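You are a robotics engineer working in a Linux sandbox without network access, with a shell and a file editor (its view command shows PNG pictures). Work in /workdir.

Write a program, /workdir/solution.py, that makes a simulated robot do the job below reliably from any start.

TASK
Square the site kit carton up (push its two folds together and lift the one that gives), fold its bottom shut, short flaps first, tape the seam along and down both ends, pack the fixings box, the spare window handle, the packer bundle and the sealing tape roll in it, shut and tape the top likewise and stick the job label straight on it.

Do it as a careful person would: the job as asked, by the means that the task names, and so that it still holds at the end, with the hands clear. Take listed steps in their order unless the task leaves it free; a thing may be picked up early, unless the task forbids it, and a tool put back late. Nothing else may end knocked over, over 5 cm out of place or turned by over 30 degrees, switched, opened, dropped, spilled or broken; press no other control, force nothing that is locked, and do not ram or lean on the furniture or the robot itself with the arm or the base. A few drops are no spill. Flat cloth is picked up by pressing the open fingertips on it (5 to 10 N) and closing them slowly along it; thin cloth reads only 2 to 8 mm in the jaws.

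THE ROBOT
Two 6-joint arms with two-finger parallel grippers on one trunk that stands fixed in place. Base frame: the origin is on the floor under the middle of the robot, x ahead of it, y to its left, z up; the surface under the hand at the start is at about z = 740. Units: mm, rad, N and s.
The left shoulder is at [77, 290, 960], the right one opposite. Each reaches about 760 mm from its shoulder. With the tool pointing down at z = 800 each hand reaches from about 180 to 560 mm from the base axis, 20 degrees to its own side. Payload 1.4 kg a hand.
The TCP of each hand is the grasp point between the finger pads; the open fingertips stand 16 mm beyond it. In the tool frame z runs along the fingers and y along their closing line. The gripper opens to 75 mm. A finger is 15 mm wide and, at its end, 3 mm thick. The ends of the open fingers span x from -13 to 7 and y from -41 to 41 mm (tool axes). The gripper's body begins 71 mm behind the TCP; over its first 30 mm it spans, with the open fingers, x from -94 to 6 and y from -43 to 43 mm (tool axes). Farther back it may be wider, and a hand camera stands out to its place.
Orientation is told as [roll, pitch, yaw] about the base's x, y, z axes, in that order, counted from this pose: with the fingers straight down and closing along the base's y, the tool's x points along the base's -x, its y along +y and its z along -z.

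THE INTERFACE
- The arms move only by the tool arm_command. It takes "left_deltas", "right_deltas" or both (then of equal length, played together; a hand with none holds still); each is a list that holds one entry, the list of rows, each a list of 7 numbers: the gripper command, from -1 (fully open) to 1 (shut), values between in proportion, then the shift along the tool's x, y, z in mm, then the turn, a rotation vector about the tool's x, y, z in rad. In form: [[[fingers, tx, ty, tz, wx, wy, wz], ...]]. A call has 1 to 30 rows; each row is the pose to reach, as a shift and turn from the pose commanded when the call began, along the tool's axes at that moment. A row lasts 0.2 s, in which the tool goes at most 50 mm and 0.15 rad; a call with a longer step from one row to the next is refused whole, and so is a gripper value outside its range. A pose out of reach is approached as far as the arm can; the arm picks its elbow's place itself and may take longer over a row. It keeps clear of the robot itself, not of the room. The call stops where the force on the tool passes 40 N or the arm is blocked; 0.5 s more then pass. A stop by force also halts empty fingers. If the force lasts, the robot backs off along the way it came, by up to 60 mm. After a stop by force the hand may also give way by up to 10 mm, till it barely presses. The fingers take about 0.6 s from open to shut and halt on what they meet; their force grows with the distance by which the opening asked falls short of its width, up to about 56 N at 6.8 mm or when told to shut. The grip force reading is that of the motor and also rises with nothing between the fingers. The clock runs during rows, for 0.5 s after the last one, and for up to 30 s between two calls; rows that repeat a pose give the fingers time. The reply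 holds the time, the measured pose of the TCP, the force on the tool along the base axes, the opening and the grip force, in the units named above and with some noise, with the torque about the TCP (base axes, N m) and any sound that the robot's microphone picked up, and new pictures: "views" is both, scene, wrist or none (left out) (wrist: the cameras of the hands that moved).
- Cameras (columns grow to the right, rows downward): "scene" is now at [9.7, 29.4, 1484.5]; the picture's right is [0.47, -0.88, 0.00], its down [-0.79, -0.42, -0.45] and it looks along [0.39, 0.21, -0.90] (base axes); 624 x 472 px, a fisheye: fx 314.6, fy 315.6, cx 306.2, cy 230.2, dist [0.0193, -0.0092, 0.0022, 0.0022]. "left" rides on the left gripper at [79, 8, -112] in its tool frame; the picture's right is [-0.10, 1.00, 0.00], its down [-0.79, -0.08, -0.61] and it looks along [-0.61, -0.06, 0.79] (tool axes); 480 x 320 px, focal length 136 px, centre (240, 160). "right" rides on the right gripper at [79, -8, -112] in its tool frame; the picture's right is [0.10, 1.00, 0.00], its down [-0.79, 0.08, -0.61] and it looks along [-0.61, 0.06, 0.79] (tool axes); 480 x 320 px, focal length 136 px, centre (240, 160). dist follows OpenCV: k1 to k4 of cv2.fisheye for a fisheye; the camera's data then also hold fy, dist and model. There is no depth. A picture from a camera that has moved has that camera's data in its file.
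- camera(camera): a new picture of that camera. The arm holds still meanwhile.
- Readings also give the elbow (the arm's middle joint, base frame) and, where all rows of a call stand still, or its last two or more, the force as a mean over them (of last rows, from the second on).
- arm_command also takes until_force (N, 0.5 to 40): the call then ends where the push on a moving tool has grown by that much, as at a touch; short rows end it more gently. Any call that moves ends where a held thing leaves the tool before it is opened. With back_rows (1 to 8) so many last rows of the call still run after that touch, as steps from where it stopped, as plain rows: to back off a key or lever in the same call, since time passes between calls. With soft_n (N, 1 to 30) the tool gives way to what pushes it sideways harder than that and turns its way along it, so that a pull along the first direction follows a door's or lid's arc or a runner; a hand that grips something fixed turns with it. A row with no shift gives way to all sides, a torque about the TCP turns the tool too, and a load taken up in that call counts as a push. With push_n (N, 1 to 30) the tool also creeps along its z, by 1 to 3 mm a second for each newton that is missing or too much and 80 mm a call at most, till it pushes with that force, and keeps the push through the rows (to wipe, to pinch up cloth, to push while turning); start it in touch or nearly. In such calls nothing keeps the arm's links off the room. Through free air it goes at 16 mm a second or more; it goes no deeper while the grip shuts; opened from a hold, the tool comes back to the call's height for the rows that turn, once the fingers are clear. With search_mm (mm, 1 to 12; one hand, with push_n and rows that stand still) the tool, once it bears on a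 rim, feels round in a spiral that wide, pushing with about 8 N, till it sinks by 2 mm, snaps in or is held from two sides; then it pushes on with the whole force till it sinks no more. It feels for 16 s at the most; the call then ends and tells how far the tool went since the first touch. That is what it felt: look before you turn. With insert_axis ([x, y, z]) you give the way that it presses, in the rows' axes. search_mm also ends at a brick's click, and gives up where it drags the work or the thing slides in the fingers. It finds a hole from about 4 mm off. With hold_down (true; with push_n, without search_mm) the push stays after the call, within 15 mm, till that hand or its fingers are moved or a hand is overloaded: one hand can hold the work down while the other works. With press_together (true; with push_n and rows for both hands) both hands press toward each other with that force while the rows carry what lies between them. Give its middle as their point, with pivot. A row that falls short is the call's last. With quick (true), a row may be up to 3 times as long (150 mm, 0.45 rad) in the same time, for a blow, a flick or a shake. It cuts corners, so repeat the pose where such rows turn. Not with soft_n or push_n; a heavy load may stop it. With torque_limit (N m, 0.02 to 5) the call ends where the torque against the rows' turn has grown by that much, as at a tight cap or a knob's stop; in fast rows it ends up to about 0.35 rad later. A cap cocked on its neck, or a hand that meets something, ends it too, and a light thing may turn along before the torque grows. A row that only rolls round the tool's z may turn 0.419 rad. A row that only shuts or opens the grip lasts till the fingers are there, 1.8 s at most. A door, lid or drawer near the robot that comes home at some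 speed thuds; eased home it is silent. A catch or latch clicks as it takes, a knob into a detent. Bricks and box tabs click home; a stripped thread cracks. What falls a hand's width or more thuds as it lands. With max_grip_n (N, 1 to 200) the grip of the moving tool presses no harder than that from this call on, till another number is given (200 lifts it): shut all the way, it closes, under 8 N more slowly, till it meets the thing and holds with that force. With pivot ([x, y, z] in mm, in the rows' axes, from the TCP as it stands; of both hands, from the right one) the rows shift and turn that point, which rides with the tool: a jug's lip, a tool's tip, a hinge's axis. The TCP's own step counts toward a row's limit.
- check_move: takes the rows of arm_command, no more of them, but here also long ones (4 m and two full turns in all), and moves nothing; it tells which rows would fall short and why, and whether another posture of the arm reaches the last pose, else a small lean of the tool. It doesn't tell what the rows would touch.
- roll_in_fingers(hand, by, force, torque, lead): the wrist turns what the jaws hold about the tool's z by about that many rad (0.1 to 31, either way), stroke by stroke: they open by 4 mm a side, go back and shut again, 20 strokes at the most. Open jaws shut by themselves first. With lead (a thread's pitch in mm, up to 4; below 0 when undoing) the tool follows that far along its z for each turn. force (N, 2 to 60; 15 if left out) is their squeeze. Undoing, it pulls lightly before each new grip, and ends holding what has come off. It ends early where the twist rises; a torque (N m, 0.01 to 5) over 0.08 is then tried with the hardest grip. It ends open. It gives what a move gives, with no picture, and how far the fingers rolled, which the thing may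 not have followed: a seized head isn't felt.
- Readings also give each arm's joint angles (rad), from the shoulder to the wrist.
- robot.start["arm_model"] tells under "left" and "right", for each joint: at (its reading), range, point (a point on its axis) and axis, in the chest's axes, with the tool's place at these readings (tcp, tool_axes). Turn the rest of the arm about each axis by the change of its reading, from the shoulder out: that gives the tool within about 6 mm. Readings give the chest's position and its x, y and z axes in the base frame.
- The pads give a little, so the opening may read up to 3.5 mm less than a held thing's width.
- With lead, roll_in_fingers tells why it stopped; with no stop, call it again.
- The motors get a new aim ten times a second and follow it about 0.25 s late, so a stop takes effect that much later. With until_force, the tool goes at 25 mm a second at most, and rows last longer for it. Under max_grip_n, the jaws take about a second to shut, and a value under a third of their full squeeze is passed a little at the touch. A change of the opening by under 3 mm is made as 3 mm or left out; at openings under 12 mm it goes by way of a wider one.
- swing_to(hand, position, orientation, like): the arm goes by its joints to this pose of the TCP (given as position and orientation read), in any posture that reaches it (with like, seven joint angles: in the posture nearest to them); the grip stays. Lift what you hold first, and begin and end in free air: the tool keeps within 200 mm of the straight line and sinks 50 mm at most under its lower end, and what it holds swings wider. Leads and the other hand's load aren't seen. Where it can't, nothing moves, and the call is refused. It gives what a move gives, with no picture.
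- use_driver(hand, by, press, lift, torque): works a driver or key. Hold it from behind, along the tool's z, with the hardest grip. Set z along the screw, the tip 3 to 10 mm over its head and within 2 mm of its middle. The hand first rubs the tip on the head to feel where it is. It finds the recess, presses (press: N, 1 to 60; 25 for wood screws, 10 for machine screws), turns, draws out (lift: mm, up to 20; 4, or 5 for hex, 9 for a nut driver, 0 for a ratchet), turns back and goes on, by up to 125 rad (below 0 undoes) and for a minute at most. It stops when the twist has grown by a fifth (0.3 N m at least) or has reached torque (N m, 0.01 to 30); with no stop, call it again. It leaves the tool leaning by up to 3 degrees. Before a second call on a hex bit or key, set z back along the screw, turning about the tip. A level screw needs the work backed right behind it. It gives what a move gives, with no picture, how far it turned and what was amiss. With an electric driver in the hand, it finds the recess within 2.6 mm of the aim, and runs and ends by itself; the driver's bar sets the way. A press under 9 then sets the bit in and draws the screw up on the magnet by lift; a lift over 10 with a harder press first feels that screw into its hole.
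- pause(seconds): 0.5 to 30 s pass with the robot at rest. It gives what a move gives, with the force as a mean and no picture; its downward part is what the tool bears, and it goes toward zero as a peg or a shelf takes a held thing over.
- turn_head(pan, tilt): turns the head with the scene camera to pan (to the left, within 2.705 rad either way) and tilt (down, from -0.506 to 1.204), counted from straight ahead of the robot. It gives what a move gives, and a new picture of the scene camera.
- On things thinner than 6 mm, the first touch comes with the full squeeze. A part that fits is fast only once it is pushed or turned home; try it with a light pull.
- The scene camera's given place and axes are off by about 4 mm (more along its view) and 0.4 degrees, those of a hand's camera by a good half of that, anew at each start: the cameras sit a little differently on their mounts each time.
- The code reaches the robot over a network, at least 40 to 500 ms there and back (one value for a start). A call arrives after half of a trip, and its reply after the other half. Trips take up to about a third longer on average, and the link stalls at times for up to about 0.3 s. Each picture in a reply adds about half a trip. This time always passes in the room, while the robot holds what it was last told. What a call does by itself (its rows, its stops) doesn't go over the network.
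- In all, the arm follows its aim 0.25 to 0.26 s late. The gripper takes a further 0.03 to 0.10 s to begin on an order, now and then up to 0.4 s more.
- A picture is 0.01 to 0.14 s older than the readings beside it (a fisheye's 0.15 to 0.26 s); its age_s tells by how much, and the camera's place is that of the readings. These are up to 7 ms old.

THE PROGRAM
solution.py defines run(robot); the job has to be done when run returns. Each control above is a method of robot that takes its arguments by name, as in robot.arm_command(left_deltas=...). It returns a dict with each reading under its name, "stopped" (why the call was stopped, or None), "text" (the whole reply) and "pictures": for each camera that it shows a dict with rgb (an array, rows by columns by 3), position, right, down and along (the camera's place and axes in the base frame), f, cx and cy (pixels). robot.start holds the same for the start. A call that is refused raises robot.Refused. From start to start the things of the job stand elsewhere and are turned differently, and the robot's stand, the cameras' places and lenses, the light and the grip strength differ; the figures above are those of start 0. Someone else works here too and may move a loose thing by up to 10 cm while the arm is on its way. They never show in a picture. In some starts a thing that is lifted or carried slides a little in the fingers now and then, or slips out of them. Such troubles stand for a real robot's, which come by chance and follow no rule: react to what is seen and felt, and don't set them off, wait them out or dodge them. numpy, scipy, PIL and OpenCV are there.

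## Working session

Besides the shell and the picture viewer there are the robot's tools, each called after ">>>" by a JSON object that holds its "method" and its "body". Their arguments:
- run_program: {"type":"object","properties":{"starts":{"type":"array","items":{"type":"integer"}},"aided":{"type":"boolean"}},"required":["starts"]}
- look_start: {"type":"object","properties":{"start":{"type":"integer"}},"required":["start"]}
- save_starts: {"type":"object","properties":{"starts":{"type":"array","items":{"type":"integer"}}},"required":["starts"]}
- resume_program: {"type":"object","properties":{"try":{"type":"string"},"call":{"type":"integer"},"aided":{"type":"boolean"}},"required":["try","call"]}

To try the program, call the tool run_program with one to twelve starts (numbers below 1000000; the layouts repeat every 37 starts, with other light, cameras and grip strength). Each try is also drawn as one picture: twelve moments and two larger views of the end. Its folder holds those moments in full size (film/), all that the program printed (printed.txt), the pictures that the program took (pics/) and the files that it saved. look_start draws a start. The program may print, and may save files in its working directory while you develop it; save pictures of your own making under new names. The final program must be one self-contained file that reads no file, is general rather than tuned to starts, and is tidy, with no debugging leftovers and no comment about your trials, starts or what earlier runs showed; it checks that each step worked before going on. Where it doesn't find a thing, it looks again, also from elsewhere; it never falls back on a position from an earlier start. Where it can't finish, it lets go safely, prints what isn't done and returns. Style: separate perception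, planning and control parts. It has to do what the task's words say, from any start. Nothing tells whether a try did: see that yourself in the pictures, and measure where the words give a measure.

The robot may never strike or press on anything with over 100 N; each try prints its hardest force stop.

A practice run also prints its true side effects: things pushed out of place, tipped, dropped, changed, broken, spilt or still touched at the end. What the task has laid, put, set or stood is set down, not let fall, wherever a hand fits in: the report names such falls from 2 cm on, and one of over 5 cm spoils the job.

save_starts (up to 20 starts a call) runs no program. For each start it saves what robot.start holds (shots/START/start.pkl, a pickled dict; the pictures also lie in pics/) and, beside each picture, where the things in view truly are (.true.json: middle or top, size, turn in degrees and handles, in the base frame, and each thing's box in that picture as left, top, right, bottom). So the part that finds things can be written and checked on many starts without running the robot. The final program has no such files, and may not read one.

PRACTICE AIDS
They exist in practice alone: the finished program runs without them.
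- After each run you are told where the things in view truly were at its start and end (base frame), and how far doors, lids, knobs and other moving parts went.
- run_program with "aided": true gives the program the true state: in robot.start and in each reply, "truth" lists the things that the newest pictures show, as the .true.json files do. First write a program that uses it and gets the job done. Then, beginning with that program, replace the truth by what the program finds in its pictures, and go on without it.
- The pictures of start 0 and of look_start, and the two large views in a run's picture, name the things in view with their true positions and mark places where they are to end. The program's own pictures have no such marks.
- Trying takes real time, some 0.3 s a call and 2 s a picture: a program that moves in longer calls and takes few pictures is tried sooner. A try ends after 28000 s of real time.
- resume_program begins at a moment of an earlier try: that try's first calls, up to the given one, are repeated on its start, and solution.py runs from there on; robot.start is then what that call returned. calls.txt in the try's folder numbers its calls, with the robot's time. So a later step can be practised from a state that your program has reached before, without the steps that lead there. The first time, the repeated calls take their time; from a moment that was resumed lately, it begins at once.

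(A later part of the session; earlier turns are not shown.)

```bash
cd /workdir; cat prog/60_control.py prog/70_job.py prog/90_dev.py prog/95_exp.py
```

```text
# --------------------------------------------------------------------------------------
# Control
# --------------------------------------------------------------------------------------

Load = namedtuple("Load", "weight centre balls")  # what a hand carries, in its tool's axes
NOTHING = Load(0.0, np.zeros(3), np.zeros((0, 4)))


class Arms:
    """Moves the hands to true poses, making up for their errors and for their softness."""

    def __init__(self, robot):
        self.robot = robot
        self.reply = robot.start
        self.calibration = {hand: Calibration.of(np.zeros(15)) for hand in SIDE}
        self.told = {hand: self.read(hand) for hand in SIDE}
        self.asked = {hand: min(self.opening(hand), WIDE_OPEN) for hand in SIDE}
        self.load = dict.fromkeys(SIDE, NOTHING)
        self.trim = {hand: np.zeros(3) for hand in SIDE}
        self.unsure = set(SIDE)  # hands whose commanded pose is not known exactly
        self.heard = ""

    def read(self, hand):
        turn = Rotation.from_euler("xyz", self.reply[hand + "_orientation"]).as_matrix()
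        return Pose(np.array(self.reply[hand + "_position"], float), turn @ TOOL_DOWN)

    def opening(self, hand):
        return float(self.reply[hand + "_opening"])

    def joints(self, hand):
        return inverse(hand, self.read(hand))

    def pose(self, hand):
        return self.calibration[hand].tool(hand, self.joints(hand))

    def tip(self, hand):
        return point(self.pose(hand), *FINGERTIP)

    def on_tool(self, hand):
        return np.vstack([self.load[hand].balls, hand_balls(max(self.opening(hand), 0.0))])

    def balls(self, hand):
        return arm_balls(hand, inverse(hand, self.pose(hand)), self.on_tool(hand))

    def sag(self, hand, pose):
        weight, centre, _ = self.load[hand]
        return give(hand, inverse(hand, pose), point(pose, *centre)) @ (weight * UP)

    def felt(self, hand, at):
        """The force that the tool puts on something at a point, from how its joints give way."""
        pose = self.pose(hand)
        bent = inverse(hand, self.told[hand]) - self.joints(hand) - self.sag(hand, pose)
        return np.linalg.lstsq(give(hand, inverse(hand, pose), at) / FRICTION[:, None],
                               bent / FRICTION, rcond=None)[0]

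    def order(self, hand, aim):
        """The pose to command for an aim."""
        pose, force, at = aim if isinstance(aim, Aim) else Aim(aim)
        q = self.calibration[hand].readings(hand, Pose(pose.p + self.trim[hand], pose.R))
        q += self.sag(hand, pose)
        if at is not None:
            q += give(hand, inverse(hand, pose), at) @ force
        return forward(hand, within_limits(q))

    def play(self, rows, **options):
        for first in range(0, len(rows), 30):
            part, deltas = rows[first:first + 30], {}
            for hand in part[0]:
                p, R = self.told[hand]
                deltas[hand + "_deltas"] = [[[1 - 2 * self.asked[hand] / WIDE_OPEN,
                                              *(R.T @ (row[hand].p - p)).tolist(),
                                              *turn_between(R, row[hand].R).tolist()] for row in part]]
            self.reply = self.robot.arm_command(**deltas, **options)
            self.told.update(part[-1])
            self.heard += " " + str(self.reply.get("heard") or "")
            short = [f"{key}: {self.reply[key]}" for key in self.reply if "out of reach" in key]
            if self.reply["stopped"] or short:
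                self.told = {hand: self.read(hand) for hand in SIDE}
                self.unsure = set(SIDE)
                raise Trouble(self.reply["stopped"] or short[0])

    def move(self, step=20.0, turn=0.1, stay=0, **paths):
        """Takes each hand through its list of aims, in straight lines and in step with the other."""
        last, rows = dict(self.told), []
        for k in range(max(len(path) for path in paths.values())):
            goal = {hand: self.order(hand, path[min(k, len(path) - 1)]) for hand, path in paths.items()}
            count = math.ceil(max(max(np.linalg.norm(goal[hand].p - last[hand].p) / step,
                                      np.linalg.norm(turn_between(last[hand].R, goal[hand].R)) / turn, 1)
                                  for hand in goal))
            rows += [{hand: reachable(hand, blend(last[hand], goal[hand], n / count)) for hand in goal}
                     for n in range(1, count + 1)]
            last.update(goal)
        self.play(rows + rows[-1:] * stay)

    def settle(self, hand, aim, free=(1, 1, 1), tolerance=1.5, tries=5, step=8.0):
        """Goes to an aim and trims out what friction leaves; free is a weight for each base axis
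        or a matrix that keeps the directions to be trimmed."""
        pose = aim.pose if isinstance(aim, Aim) else aim
        for _ in range(tries):
            self.move(step, 0.05, 1, **{hand: [aim]})
            miss = np.dot(free if np.ndim(free) == 2 else np.diag(free), pose.p - self.pose(hand).p)
            if np.linalg.norm(miss) < tolerance:
                break
            self.trim[hand] = np.clip(self.trim[hand] + np.clip(0.7 * miss, -6, 6), -20, 20)
        return float(np.linalg.norm(miss))

    def fingers(self, force=None, **openings):
        self.asked.update(openings)
        self.play([{hand: self.told[hand] for hand in openings}] * 5,
                  **({"max_grip_n": force} if force else {}))

    def travel(self, hand, goal, boxes):
        """Goes by the joints to a pose, keeping clear of the boxes and of the other arm."""
        self.trim[hand] = np.zeros(3)
        here = within_limits(inverse(hand, self.pose(hand)))
        way = route(hand, here, within_limits(inverse(hand, goal)), self.on_tool(hand), boxes,
                    self.balls(OTHER[hand]))
        if way is None:
            raise Trouble(f"the {hand} hand finds no free way")
        path = []
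        for q in way:
            count = int(np.abs(q - here).max() / 0.11) + 2
            shares = [*np.linspace(0, 1, count + 1)[1:-1], 1 - 0.4 / count, 1]
            path += [forward(hand, here + (q - here) * share) for share in shares]
            here = q
        self.move(25.0 if self.load[hand].weight else 45.0, 0.14, 1, **{hand: path})

    def swing(self, hand, goal):
        """Lets the robot find the way, which also makes the commanded pose known exactly."""
        pose = self.order(hand, goal)
        self.reply = self.robot.swing_to(
            hand=hand, position=pose.p.tolist(), like=np.insert(inverse(hand, pose), 2, 0.0).tolist(),
            orientation=Rotation.from_matrix(pose.R @ TOOL_DOWN).as_euler("xyz").tolist())
        self.told[hand] = pose
        self.unsure.discard(hand)

    def rest(self, boxes, hands=tuple(SIDE)):
        for hand in hands:
            if np.linalg.norm(self.pose(hand).p - resting(hand).p) > 40:
                self.travel(hand, resting(hand), boxes)
            if hand in self.unsure:
                self.swing(hand, resting(hand))


class Eyes:
    """Takes pictures, with the cameras' places set right."""

    AHEAD = -0.12

    def __init__(self, robot, arms):
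        self.robot, self.arms = robot, arms
        self.tints, self.pan, self.head_error = {}, None, {}

    def take(self, name):
        data = self.robot.camera(camera=name)["pictures"][name]
        camera = Camera.of(data)
        balls = np.vstack([self.arms.balls(hand) for hand in SIDE])
        given = camera.pose
        if name in SIDE:
            camera.pose = compose(compose(self.arms.pose(name), seen_from(self.arms.read(name), given)),
                                  self.arms.calibration[name].mount)
        away = np.linalg.norm(balls[:, :3] - camera.pose.p, axis=1) > balls[:, 3] + 60
        picture = Picture(data["rgb"], camera, balls[away], self.tints.get(name))
        self.tints[name] = picture.tint
        return picture, given

    def wrist(self, hand):
        return self.take(hand)[0]

    def sighting(self, hand):
        picture, given = self.take(hand)
        return picture, self.arms.joints(hand), seen_from(self.arms.read(hand), given)

    def head(self, pan=AHEAD):
        if pan != self.pan:
            self.robot.turn_head(pan=pan, tilt=1.05)
            self.pan = pan
        picture, given = self.take("scene")
        picture.camera = picture.camera.at(compose(given, self.head_error or BASE))
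        return picture

    def bench(self):
        """Finds the bench, and by it the head camera's error."""
        for pan in (self.AHEAD, -0.5, 0.3):
            picture = self.head(pan)
            given = picture.camera.pose
            bench, fit = find_bench(picture)
            if fits(fit):
                self.head_error = seen_from(given, picture.camera.pose)
                return bench
        raise Trouble("the bench is not seen")
# --------------------------------------------------------------------------------------
# The job
# --------------------------------------------------------------------------------------


class Job:
    def __init__(self, robot):
        self.arms = Arms(robot)
        self.eyes = Eyes(robot, self.arms)
        self.bench = None
        self.things = {}  # what lies or stands on the bench, by name

    def others(self, *names):
        return [thing for name, thing in self.things.items() if name not in names]

    def boxes(self, *names):
        return boxes_of(self.others(*names)) + bench_top()

    def seek(self, thing, picture, radius):
        """Finds a thing: near where it was, anywhere on the bench, then with the head turned."""
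        others = self.others(thing.kind.name)
        middle = thing.moved(self.bench.spot._replace(x=self.bench.spot.x - 80))
        for pan, start, reach in ((None, thing, radius), (None, middle, 660),
                                  (0.3, middle, 660), (-0.6, middle, 660)):
            if reach:
                found = find(picture if pan is None else self.eyes.head(pan), start, others, self.bench, reach)
                if found:
                    return found
        raise Trouble(f"the {thing.kind.name} is not seen")

    def survey(self):
        for hand in SIDE:
            self.arms.swing(hand, resting(hand))
        self.bench = self.eyes.bench()
        picture = self.eyes.head()
        for kind in (LYING, GUN, LEAFLET, FEEDER, *CONTENTS):
            unplaced = Thing(kind, self.bench.spot, (2.0,) if kind is LYING else ())
            self.things[kind.name] = self.seek(unplaced, picture, 0)
        if slots_favour(picture, self.things["carton"]) < 0:
            self.things["carton"] = turned_round(self.things["carton"])

    def calibrate(self):
        for hand in SIDE:
            sightings = []
            for pose in viewpoints(hand):
                self.arms.travel(hand, pose, self.boxes())
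                sightings.append(self.eyes.sighting(hand))
            self.arms.rest(self.boxes())
            self.arms.calibration[hand], fit = fit_hand(hand, sightings, [self.bench, *self.others()])
import pickle, traceback, time
np.set_printoptions(precision=1, suppress=True, linewidth=170)
ALLKINDS={k:v for k,v in list(globals().items()) if isinstance(v,Kind)}
def plain(x):
    if isinstance(x,Kind): return ('#kind',[k for k,v in ALLKINDS.items() if v is x][0])
    if isinstance(x,tuple) and hasattr(x,'_fields'): return ('#nt',type(x).__name__,[plain(v) for v in x])
    if isinstance(x,Camera): return ('#cam',plain(x.pose),x.focal,x.centre,x.distortion)
    if isinstance(x,dict): return {k:plain(v) for k,v in x.items() if k not in ('pictures','robot','arms','eyes','arm_model','text')}
    if isinstance(x,(list,tuple)): return type(x)(plain(v) for v in x)
    return x
def fancy(x):
    if isinstance(x,tuple) and len(x) and isinstance(x[0],str) and x[0][:1]=='#':
        if x[0]=='#kind': return ALLKINDS[x[1]]
        if x[0]=='#cam': return Camera(fancy(x[1]),*x[2:])
        return globals()[x[1]](*[fancy(v) for v in x[2]])
    if isinstance(x,dict): return {k:fancy(v) for k,v in x.items()}
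    if isinstance(x,(list,tuple)): return type(x)(fancy(v) for v in x)
    return x
class Spy:
    def __init__(s,robot): s.r=robot; s.start=robot.start; s.Refused=robot.Refused; s.n=0; s.T={}; s.calls=[]; s.pics=[]; s.notes=[]; s.job=None; s.raw=None
    def __getattr__(s,name):
        def call(**k):
            r=getattr(s.r,name)(**k); s.n+=1; s.raw=r
            for t in r.get('truth') or []: s.T[t['name'].replace('site kit carton ','')]=t
            if 'left_position' in r:
                import sys; f=sys._getframe(1); st=[]
                while f: st.append('%s:%d'%(f.f_code.co_name,f.f_lineno)); f=f.f_back
                s.calls.append(dict(n=s.n,name=name,stack=st[:8],reply=plain({a:b for a,b in r.items() if a!='truth'})))
            return r
        return call
SPY=None
def note(*a):
    SPY.notes.append('#%d '%SPY.n+' '.join('%.2f'%x if isinstance(x,float) else str(x) for x in a))
def say(*a): note(*a); print(SPY.notes[-1])
_take=Eyes.take
def take(self,name):
    p,g=_take(self,name); j=SPY.job
    SPY.pics.append(dict(n=SPY.n,cam=name,rgb=SPY.raw['pictures'][name]['rgb'],picture=p,given=plain(g),things=plain(j.things),bench=plain(j.bench),truth=SPY.raw.get('truth'),step=SPY.step,q={h:self.arms.joints(h) for h in SIDE},read=plain({h:self.arms.read(h) for h in SIDE}),cal=plain(self.arms.calibration)))
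    return p,g
Eyes.take=take
def state(job): return plain(dict(job=vars(job),A=vars(job.arms),E=vars(job.eyes),n=SPY.n,T=SPY.T))
def dump():
    P=[dict(e,picture=None,camera=plain(e['picture'].camera),balls=e['picture'].arms,tint=e['picture'].tint) for e in SPY.pics]
    pickle.dump(dict(pics=P,calls=SPY.calls,notes=SPY.notes),open('log.pkl','wb')); open('notes.txt','w').write('\n'.join(SPY.notes)+'\n')
def run(robot):
    global SPY
    SPY=Spy(robot); job=SPY.job=Job(SPY); at=None; SPY.step=''
    if RESUME:
        d=fancy(pickle.loads(RESUME)); vars(job).update(d['job']); vars(job.arms).update(d['A']); vars(job.eyes).update(d['E']); SPY.n=d['n']; SPY.T=d['T']; at=d['at']
    try:
        for k,(name,step) in enumerate(dev_steps(job)):
            if at is not None and k<=at: continue
            SPY.step=name; t0=time.process_time(); step(); note('== %d %s'%(k,name),'cpu',time.process_time()-t0,'clock',job.arms.reply['clock'])
            pickle.dump(dict(state(job),at=k),open('ck_%d.pkl'%k,'wb'))
            if STOP is not None and k>=STOP: break
        say('ended after',k,name)
    except Exception as e:
        say('FAILED in',k,name,repr(e)); note(traceback.format_exc()); print(traceback.format_exc().splitlines()[-3])
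    finally: dump()
def hovers(job):
    A=job.arms; job.eyes.head()
    for h,names in (('left',[k.name for k in CONTENTS]),('right',['tape gun'])):
        for n in names:
            t=job.things[n]; c=[]
            for yaw in (0,180):
                for tl in (0,-15,15,-30,30):
                    P=Pose(point(t.frame,-20 if h=='right' else 0,0,150 if h=='right' else 110),about_z(t.spot.yaw+yaw)@about_y(tl)@TOOL_DOWN); c.append((min(joint_margin(inverse(h,P)),0.2)-abs(tl)/1000,P))
            m,P=max(c,key=lambda c:c[0])
            if m>0.03 and clearance(h,inverse(h,P),hand_balls(75),job.boxes())>15:
                A.travel(h,P,job.boxes()); job.eyes.wrist(h)
        A.rest(job.boxes())
def dev_steps(job): return [('survey',job.survey),('calibrate',job.calibrate),('hovers',lambda:hovers(job))]
```

```bash
cd /workdir; cat prog/40_camera.py
```

```text
# --------------------------------------------------------------------------------------
# Perception
# --------------------------------------------------------------------------------------

class Camera:
    """A pinhole or fisheye camera at a place in the base frame."""

    def __init__(self, pose, focal, centre, distortion=None):
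        self.pose, self.focal, self.centre = pose, np.array(focal, float), np.array(centre, float)
        self.distortion = distortion

    @classmethod
    def of(cls, picture):
        axes = np.array([picture["right"], picture["down"], picture["along"]], float).T
        u, _, v = np.linalg.svd(axes)
        return cls(Pose(np.array(picture["position"], float), u @ v),
                   (picture["f"], picture.get("fy", picture["f"])), (picture["cx"], picture["cy"]),
                   picture["dist"] if picture.get("model") == "fisheye" else None)

    def at(self, pose):
        return Camera(pose, self.focal, self.centre, self.distortion)

    def project(self, points):
        local = (points - self.pose.p) @ self.pose.R
        if self.distortion is None:
            return local[..., :2] / np.maximum(local[..., 2:], 1e-3) * self.focal + self.centre
        r = np.maximum(np.linalg.norm(local[..., :2], axis=-1, keepdims=True), 1e-9)
        angle = np.arctan2(r, local[..., 2:])
        bent = angle * np.polyval([*self.distortion[::-1], 1.0], angle ** 2)
        return local[..., :2] * bent / r * self.focal + self.centre


def ramp(value, low, high):
    return (value - low) / (high - low)


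def least(*values):
    return functools.reduce(np.minimum, values)


def sample(image, pixels):
    flat = np.clip(pixels, -1e4, 1e4).astype(np.float32).reshape(-1, pixels.shape[-2], 2)
    values = cv2.remap(image, flat, None, cv2.INTER_LINEAR, borderMode=cv2.BORDER_REPLICATE)
    return values.reshape(pixels.shape[:-1] + image.shape[2:])


def level_grid(xs, ys, z):
    x, y = np.meshgrid(xs, ys, indexing="ij")
    return np.stack([x, y, np.full(x.shape, z)], axis=-1)


class Picture:
    """A picture, its camera, the balls that stand for the arms, and how well each pixel
    matches each of the colours that things have, judged against the bench's own green."""

    def __init__(self, rgb, camera, arms, tint=None):
        self.rgb = cv2.GaussianBlur(np.asarray(rgb, np.float32), (0, 0), 0.6)
        self.camera, self.arms = camera, arms
        self.tint = self.bench_tint(tint)
        r, g, b = np.moveaxis(self.rgb / self.tint, 2, 0)
        self.light = (r + g + b) / 3
        dim = np.clip(self.light, 0.25, 1.0)
        warm, purple = (r - b) / (0.4 + 0.6 * dim), (r + b - 2 * g) / dim
        self.colours = {  # 0 or less where it is not that colour, 1 or more where it surely is
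            "warm": ramp(warm, 0.05, 0.19),
            "red": ramp((r - g) / (0.4 + 0.6 * dim), 0.25, 0.5),
            "green": least(ramp(-purple * dim, 0.05, 0.22), ramp(g - r, -0.02, 0.03)),
            "dark": least(ramp(6 * purple - self.light - 2 * warm, -0.68, -0.33),
                          ramp(warm, 0.25, 0.15), ramp(self.light, 1.15, 1.02)),
            "white": least(ramp(self.light, 0.92, 1.12), ramp(purple, 0.005, 0.055),
                           ramp(warm - purple, 0.15, 0.08)),
            "bench": least(ramp(np.abs(warm), 0.15, 0.06), ramp(np.abs(purple), 0.11, 0.04),
                           ramp(self.light, 0.3, 0.45))}

    def bench_tint(self, otherwise):
        """The commonest greenish colour where the bench is."""
        points = level_grid(np.arange(300, 760, 8), np.arange(-760, 400, 8), TABLE).reshape(-1, 3)
        points = points[self.shows(points)]
        if len(points) > 100:
            seen = sample(self.rgb, self.camera.project(points)) + 1
            hue = np.log(seen[:, [0, 2]] / seen[:, 1:2])
            likely = (hue[:, 0] < 0.04) & (hue.sum(1) < -0.02) & (hue[:, 0] > -0.3) & (seen[:, 1] > 60)
            if likely.sum() > 100:
                seen, hue = seen[likely], hue[likely]
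                tried = hue[::len(hue) // 100]
                common = tried[(cdist(tried, hue) < 0.025).sum(1).argmax()]
                return np.median(seen[np.linalg.norm(hue - common, axis=1) < 0.04], axis=0)
        return np.median(self.rgb, axis=(0, 1)) + 1 if otherwise is None else otherwise

    def shows(self, points):
        """Which points are in the picture and not behind an arm."""
        pixels = self.camera.project(points)
        inside = np.all((pixels > 3) & (pixels < np.array(self.rgb.shape[1::-1]) - 4), axis=-1)
        rays, centres = points - self.camera.pose.p, self.arms[:, :3] - self.camera.pose.p
        far = np.linalg.norm(rays, axis=-1, keepdims=True)
        along = np.clip((rays / far) @ centres.T, 0, far)
        squared = (centres ** 2).sum(1) - along * (2 * (rays / far) @ centres.T - along)
        return inside & np.all(squared > (self.arms[:, 3] + 6) ** 2, axis=-1)


class Outline:
    """Points along the outline of some solids as a picture shows them, each between two corners."""

    def __init__(self, picture, solids, others=()):
        eye = picture.camera.pose.p
        points = np.vstack([solid.points for solid in solids])
        towards = -UP if eye[2] > points[:, 2].max() + 40 else unit(points.mean(0) - eye)
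        axes = tool_axes(towards, np.array([0.6, 0.7, 0.4]))

        def flat(places):
            local = (places - eye) @ axes
            return (local[:, :2] / np.maximum(local[:, 2:], 1.0)).astype(np.float32)

        shapes = list(solids) + [s for s in others if np.all((s.points - eye) @ towards > 10)]
        hulls = [cv2.convexHull(flat(s.points), returnPoints=False)[:, 0] for s in shapes]
        firsts = np.cumsum([0] + [len(solid.points) for solid in solids])
        rows = []
        for k, (solid, hull) in enumerate(zip(solids, hulls)):
            for i, j in zip(hull + firsts[k], np.roll(hull, -1) + firsts[k]):
                seen = np.linalg.norm(cross(unit(points[i] - eye), unit(points[j] - eye)))
                count = int(seen * picture.camera.focal[0] / 2.5 + 0.7)
                rows += [(k, i, j, (n + 0.5) / count) for n in range(count)]
        rows = np.array(rows).reshape(-1, 4)
        self.solid, self.start, self.end = rows[:, :3].T.astype(int)
        self.share = rows[:, 3:]
        places = self.places(solids)
        keep = picture.shows(places)
        far = [np.linalg.norm(s.points.mean(0) - eye) for s in shapes]
        for k, (shape, hull) in enumerate(zip(shapes, hulls)):
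            alike = np.array([s.colour == shape.colour or (s.colour != "white" if k < len(solids) else
                                                         s.colour == "bench" or far[k] < far[n])
                              for n, s in enumerate(solids)])
            keep &= ~(alike[self.solid] & (self.solid != k) & within(
                flat(shape.points)[hull], flat(places), 2 / picture.camera.focal[0]))
        self.solid, self.start, self.end, self.share = (
            part[keep] for part in (self.solid, self.start, self.end, self.share))

    def places(self, solids, further=0.0):
        points = np.vstack([solid.points for solid in solids])
        return points[self.start] + (points[self.end] - points[self.start]) * (self.share + further)


def within(polygon, points, margin):
    edges = np.roll(polygon, -1, axis=0) - polygon
    outward = edges[:, ::-1] * (1, -1) / np.maximum(np.linalg.norm(edges, axis=1)[:, None], 1e-9)
    return np.all(points @ outward.T - (polygon * outward).sum(1) < margin, axis=1)


def find_edges(picture, outline, solids, camera, reach):
    """For each point of an outline: the outward normal, the pixel along it where the solid's
    colour ends, and whether it clearly does."""
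    pixels = camera.project(outline.places(solids))
    along = camera.project(outline.places(solids, 0.01)) - pixels
    normals = along[:, ::-1] * (1, -1) / np.maximum(np.linalg.norm(along, axis=1)[:, None], 1e-9)
    steps = np.arange(-reach - 4, reach + 4.1, 0.5)
    lines = pixels[:, None] + normals[:, None] * steps[:, None]
    match = np.zeros(lines.shape[:2], np.float32)
    for k in set(outline.solid):
        mine = outline.solid == k
        match[mine] = sample(picture.colours[solids[k].colour], lines[mine])
    kernel = np.array([[1, 1, 1, 1, 1, 0.5, 0, -0.5, -1, -1, -1, -1, -1]], np.float32) / 5.5
    fall = cv2.filter2D(np.clip(match, 0, 1), -1, kernel)
    best = (fall - 0.35 * (steps / (reach + 2)) ** 2)[:, 8:-8].argmax(axis=1) + 8
    change = np.gradient(sample(picture.rgb, lines), axis=1)
    change = (change ** 2).sum(axis=2) + 8 * ((change - change.mean(2, keepdims=True)) ** 2).sum(axis=2)
    steep, offset = change * np.maximum(-np.gradient(match, axis=1), 0) + 1e-9, steps[best]
    for _ in range(2):
        weights = steep * (np.abs(steps - offset[:, None]) < 2.1)
        offset = weights @ steps / weights.sum(1)
    return normals, pixels + normals * offset[:, None], fall[np.arange(len(best)), best] > 0.35


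Fit = namedtuple("Fit", "values support points")


def fit_outlines(views, guess, spread, reaches):
    """Adjusts values, which are known to about `spread`, until outlines lie on their edges.

    Each view is a picture, a function from the values to its camera and the solids, and the
    other solids about. The support is the share of outline points that end up on an edge.
    """
    guess, spread = np.array(guess, float), np.array(spread, float)
    values, misses, clear = guess.copy(), np.zeros(0), np.zeros(0, bool)
    for reach in reaches:
        slopes, misses, clear = [], [], []
        for picture, scene, others in views:
            camera, solids = scene(values)
            picture.camera = camera
            outline = Outline(picture, solids, others)
            if not len(outline.solid):
                continue
            normals, edges, found = find_edges(picture, outline, solids, camera, reach)
            offsets = []
            for change in (0, *np.diag(spread / 100)):
                camera, solids = scene(values + change)
                offsets.append(((camera.project(outline.places(solids)) - edges) * normals).sum(1))
            slopes.append((np.array(offsets[1:]) - offsets[0]).T * 100)
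            misses.append(offsets[0])
            clear.append(found)
        if not misses:
            return Fit(guess, 0.0, 0)
        slopes, misses, clear = np.vstack(slopes), np.hstack(misses), np.hstack(clear)
        step = np.zeros(len(values))
        for scale in np.geomspace(reach, max(reach / 5, 0.8), 5):
            weights = clear / (1 + ((misses + slopes @ step) / scale) ** 2) ** 2 / (4 + scale ** 2)
            step = np.linalg.solve((slopes.T * weights) @ slopes + np.eye(len(step)),
                                   (guess - values) / spread - (slopes.T * weights) @ misses)
        values, misses = values + step * spread, misses + slopes @ step
    return Fit(values, float(np.mean(clear & (np.abs(misses) < 1.6))), len(misses))


def solids_of(things):
    return [solid for thing in things for solid in thing.solids()]


def refine(pictures, thing, others, shift=12.0, turn=8.0):
    """The thing where the pictures show it, from a fair guess, and how well it fits there."""
    def changed(values):
        return Thing(thing.kind, Spot(*values[:3]), tuple(values[3:]))

    def scene(camera):
        return lambda values: (camera, changed(values).solids())

    fold = 0.1 if thing.kind is LYING and thing.angles[0] < 5 else 8.0
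    fit = fit_outlines([(p, scene(p.camera), solids_of(others)) for p in pictures],
                       [*thing.spot, *thing.angles],
                       [shift, shift, 1e-3 if thing.kind.yaws == ROUND else turn] + [fold] * len(thing.angles),
                       (9, 6, 4, 3, 3))
    return changed(fit.values), fit


CELL = 4.0


def cast(solids, eye, z, origin, size):
    """Masks, by colour, of the shadows that solids throw from the eye onto a level grid."""
    masks = {}
    for colour, points in solids:
        shadow = eye[:2] + (points[:, :2] - eye[:2]) * (z - eye[2]) / (points[:, 2:] - eye[2])
        hull = cv2.convexHull(np.round((shadow - origin)[:, ::-1] * 16 / CELL).astype(np.int32))
        for mask in masks.values():
            cv2.fillConvexPoly(mask, hull, 0.0, shift=4)
        cv2.fillConvexPoly(masks.setdefault(colour, np.zeros(size, np.float32)), hull, 1.0, shift=4)
    return masks


def search(picture, thing, others, bench, radius, yaws):
    """The likeliest place of a thing within a radius: its colours, with the bench around them."""
    eye = picture.camera.pose.p
    points = np.vstack([solid.points for solid in thing.solids()])
    z, here = points[:, 2].mean(), np.array(thing.spot[:2])
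    half = int((1.25 * np.linalg.norm(points[:, :2] - here, axis=1).max() + 30) / CELL)
    steps = np.arange(-half - int(radius / CELL), half + int(radius / CELL) + 1) * CELL
    grid = level_grid(here[0] + steps, here[1] + steps, z)
    taken = sum(cast(solids_of(others), eye, z, grid[0, 0, :2], grid.shape[:2]).values(),
                np.zeros(grid.shape[:2], np.float32))
    known = picture.shows(grid) & (cv2.dilate(taken, np.ones((3, 3))) == 0)
    pixels = picture.camera.project(grid)

    def seen(colour, otherwise):
        match = np.clip(sample(picture.colours[colour], pixels), 0, 1)
        return np.where(known, match, otherwise).astype(np.float32)

    inside = {colour: seen(colour, 0.25) for colour, _ in thing.solids()}
    around = seen("bench", 0.6)
    off_bench = overhang(bench, grid[half:-half, half:-half]) > 0
    best = (-1.0, None)
    for yaw in yaws:
        turned = thing.moved(thing.spot._replace(yaw=yaw))
        masks = cast(turned.solids(), eye, z, here - half * CELL, (2 * half + 1,) * 2)
        whole = sum(masks.values())
        ring = cv2.dilate(whole, np.ones((7, 7))) - cv2.dilate(whole, np.ones((3, 3)))
        score = cv2.matchTemplate(around, ring / ring.sum(), cv2.TM_CCORR)
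        for colour, mask in masks.items():
            score += 1.5 * cv2.matchTemplate(inside[colour], mask / whole.sum(), cv2.TM_CCORR)
        score[off_bench] = 0
        cell = np.array(np.unravel_index(score.argmax(), score.shape))
        if score.max() > best[0]:
            best = score.max(), Spot(*(here + (cell - int(radius / CELL)) * CELL), yaw)
    return thing.moved(best[1]), best[0] / 2.5


def find_bench(picture):
    """The bench by its front and left rim; its known size also sets the head camera right."""
    grid = level_grid(np.arange(100, 1100, CELL), np.arange(-900, 760, CELL), TABLE)
    green = sample(picture.colours["bench"], picture.camera.project(grid)) > 0.5
    _, regions = cv2.connectedComponents(cv2.morphologyEx(green.astype(np.uint8), cv2.MORPH_OPEN,
                                                          np.ones((4, 4))), connectivity=4)
    ahead = regions[np.abs(grid[..., 1]) < 250]
    top = grid[regions == np.bincount(ahead[ahead > 0], minlength=2).argmax()]
    front, left = np.percentile(top[:, 0], 1) - 5, np.percentile(top[:, 1], 99) + 8
    camera = picture.camera

    def scene(values):
        eye = Pose(camera.pose.p + values[3] * UP, rotation([*values[4:], 0]) @ camera.pose.R)
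        return camera.at(eye), Thing(BENCH, Spot(*values[:3])).solids()

    guess = [front + BENCH_DEPTH / 2, left - BENCH_WIDTH / 2, 0, 0, 0, 0]
    fit = fit_outlines([(picture, scene, [])], guess, [20, 20, 3, 7, 0.008, 0.008], (12, 8, 5, 3, 3))
    picture.camera = scene(fit.values)[0]
    return Thing(BENCH, Spot(*fit.values[:3])), fit


def fit_hand(hand, sightings, things):
    """A hand's calibration from its pictures of known things.

    A sighting is a picture, the joint readings and the camera's pose on the tool.
    """
    def scene(camera, q, on_tool, solids):
        def seen(values):
            calibration = Calibration.of(values)
            eye = compose(compose(calibration.tool(hand, q), on_tool), calibration.mount)
            return camera.at(eye), solids
        return seen

    views = [(picture, scene(picture.camera, q, on_tool, thing.solids()),
              solids_of(other for other in things if other is not thing and other.kind is not BENCH))
             for picture, q, on_tool in sightings for thing in things if thing.kind is not LEAFLET]
    fit = fit_outlines(views, np.zeros(15), Calibration.SPREAD, (22, 16, 10, 6, 4, 3))
    return Calibration.of(fit.values), fit


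def slots_favour(picture, flat):
    """How much darker the flat carton is where its slots should be than where they would be
    if it lay the other way round."""
    def darkest(x):
        places = np.array([[point(flat.frame, x + dx, side * y, 8) for dx in range(-12, 13, 2)]
                           for side in (-1, 1) for y in range(55, 116, 4)])
        light = sample(picture.light, picture.camera.project(places))[picture.shows(places).all(1)]
        return np.mean(np.median(light, axis=1) - light.min(axis=1)) if len(light) else 0.0

    return darkest(WIDTH - LENGTH / 2) - darkest(LENGTH / 2)


def turned_round(flat):
    return flat.moved(Spot(*point(flat.frame, WIDTH, 0, 0)[:2], wrap(flat.spot.yaw + 180)))


def fits(fit):
    return fit.points >= 12 and fit.support >= 0.5


def find(picture, thing, others, bench, radius):
    """Searches for a thing around its place, however it is turned. None if it is not seen."""
    if radius > 200:
        thing, _ = search(picture, thing, others, bench, radius, thing.kind.yaws)
    thing, score = search(picture, thing, others, bench, 40 if radius > 200 else radius, thing.kind.yaws)
    thing, fit = refine([picture], thing, others)
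    return thing if fits(fit) and score > 0.45 else None
```

```bash
cd /workdir; cat tmp/h2.py tmp/h3.py tmp/h4.py
```

```text
import pickle, sys, glob, json, time
from PIL import Image
for f in sorted(glob.glob('/workdir/prog/[0-8]*.py')): exec(compile(open(f).read(),f,'exec'))
np.set_printoptions(precision=2, suppress=True, linewidth=160)
def LOG(r): return pickle.load(open(sorted(glob.glob('/workdir/runs/%s*'%r))[-1]+'/log.pkl','rb'))
def save(ims,cols,name='/workdir/tmp/m.png'):
    H=max(i.shape[0] for i in ims); W=max(i.shape[1] for i in ims); ims=[np.pad(i,((0,H-i.shape[0]),(0,W-i.shape[1]),(0,0))) for i in ims]
    while len(ims)%cols: ims.append(ims[0]*0)
    Image.fromarray(np.vstack([np.hstack(ims[i:i+cols]) for i in range(0,len(ims),cols)])).save(name)
def text(im,s,y=12): cv2.putText(im,s,(2,y),0,.42,(255,0,255),1); return im
def rect(pic,c,yaw,z,w,h,mm=0.5,cam=None,grid=20):
    cam=cam or Camera.of(pic); u,v=np.meshgrid(np.arange(-w/2,w/2,mm),-np.arange(-h/2,h/2,mm))
    P=np.array([c[0],c[1],z])+u[...,None]*heading(yaw)+v[...,None]*heading(yaw+90); uv=cam.project(P).astype(np.float32)
    im=cv2.remap(pic['rgb'],uv[...,0],uv[...,1],cv2.INTER_CUBIC)
    if grid:
        for x in np.arange(-400,401,grid):
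            for y in np.arange(-400,401,grid): cv2.circle(im,(int((x+w/2)/mm),int((h/2-y)/mm)),1 if x or y else 2,(0,0,255),-1)
    return im
def TR(e): return {t['name'].replace('site kit carton ',''):t for t in e['truth']}
def balls_of(last):
    B=[]
    for h in SIDE:
        R=Rotation.from_euler('xyz',last[h+'_orientation']).as_matrix()@TOOL_DOWN
        B.append(arm_balls(h,inverse(h,Pose(np.array(last[h+'_position']),R)),hand_balls(last[h+'_opening'])))
    return np.vstack(B)
def PIC(e):
    cam=Camera.of(e['pic']); B=balls_of(e['last']); B=B[np.linalg.norm(B[:,:3]-cam.pose.p,axis=1)>B[:,3]+40]
    return Picture(e['pic']['rgb'],cam,B)
KINDS={'fixings box':FIXINGS,'spare window handle':HANDLE,'packer bundle':BUNDLE,'sealing tape roll':ROLL,'red tape gun':GUN,'job label':FEEDER,'leaflet':LEAFLET}
def true_things(T):
    o={}
    for n,k in KINDS.items():
        if n in T: t=T[n]; o[k.name]=Thing(k,Spot(*t['centre'][:2],t['yaw']+(90 if k in(FEEDER,LEAFLET) else 0)))
    if 'inside' in T: t=T['inside']; p=np.array(t['top'])+42*heading(t['yaw']+90); o['carton']=Thing(LYING,Spot(p[0],p[1],t['yaw']),(2.,))
    return o
def draw(pic,things,S=2,box=None):
    im=cv2.resize(np.clip(pic.rgb,0,255).astype(np.uint8),None,fx=S,fy=S,interpolation=cv2.INTER_CUBIC)
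    for t in things:
        so=t.solids(); o=Outline(pic,so,solids_of([u for u in things if u is not t and u.kind is not BENCH]))
        if not len(o.solid): continue
        n,e,ok=find_edges(pic,o,so,pic.camera,3); px=pic.camera.project(o.places(so)); ok&=np.linalg.norm(px-e,axis=1)<1.6
        for p,k in zip(px,ok): cv2.circle(im,tuple(((p+0.5)*S-0.5).round().astype(int)),1 if S>2 else 0,(0,0,255) if k else (255,0,0),-1)
    return im if box is None else im[box[1]*S:box[3]*S,box[0]*S:box[2]*S]
exec(open('/workdir/tmp/h2.py').read())
_s=open('/workdir/prog/90_dev.py').read(); exec(_s[:_s.index('class Spy')])
def note(*a): pass
say=print
def RUN(r): return sorted(glob.glob('/workdir/runs/%s*'%r))[-1]
def PICS(r): return LOG(r)['pics']
def P3(e):
    p=Picture(e['rgb'],fancy(e['camera']),e['balls'],e['tint']); return p
def TT(e): return {t['name'].replace('site kit carton ',''):t for t in e['truth'] or []}
def CK(r,k): return fancy(pickle.load(open(RUN(r)+'/ck_%d.pkl'%k,'rb')))
exec(open('/workdir/tmp/h3.py').read())
LAY=fancy(pickle.load(open('/workdir/tmp/lay.pkl','rb')))
COL=dict(warm=(220,160,100),red=(230,40,40),green=(30,170,60),dark=(50,50,60),white=(250,250,250),bench=(150,175,165))
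def top(things,bench,title='',mm=4.0,extra=()):
    im=np.full((int(1000/mm),int(1500/mm),3),90,np.uint8)
    px=lambda P:np.stack([(600-P[...,1])/mm,(1000-P[...,0])/mm],-1).round().astype(np.int32)
    for t in [bench,*things]:
        for c,P in t.solids(): cv2.fillConvexPoly(im,cv2.convexHull(px(P)),COL[c])
        if t.kind is LYING: cv2.circle(im,tuple(px(point(t.frame,-110,-100,0))),3,(0,0,255),-1)
    for t in extra:
        for c,P in t.solids(): cv2.polylines(im,[cv2.convexHull(px(P))],True,(0,0,255))
    for h in SIDE: cv2.circle(im,tuple(px(shoulder(h))),3,(0,0,0),-1); cv2.circle(im,tuple(px(shoulder(h))),int(600/mm),(120,120,120),1)
    return text(im,title)
def jm(paths): return min(joint_margin(inverse(h,a.pose)) for h,p in paths.items() for a in p)
def show(name,paths):
    for h,p in paths.items():
        o=''
        for a in p:
            q=inverse(h,a.pose); m=np.r_[q-LIMITS[:,0],LIMITS[:,1]-q]; k=m.argmin(); o+=' %3d%s'%(100*m[k],'%d%s'%(k%6+1,'-+'[k//6]) and ('/%d%s'%(k%6+1,'-+'[k//6]) if m[k]<.2 else ''))
        print('%-8s %s'%(name,h[0]),o)
```

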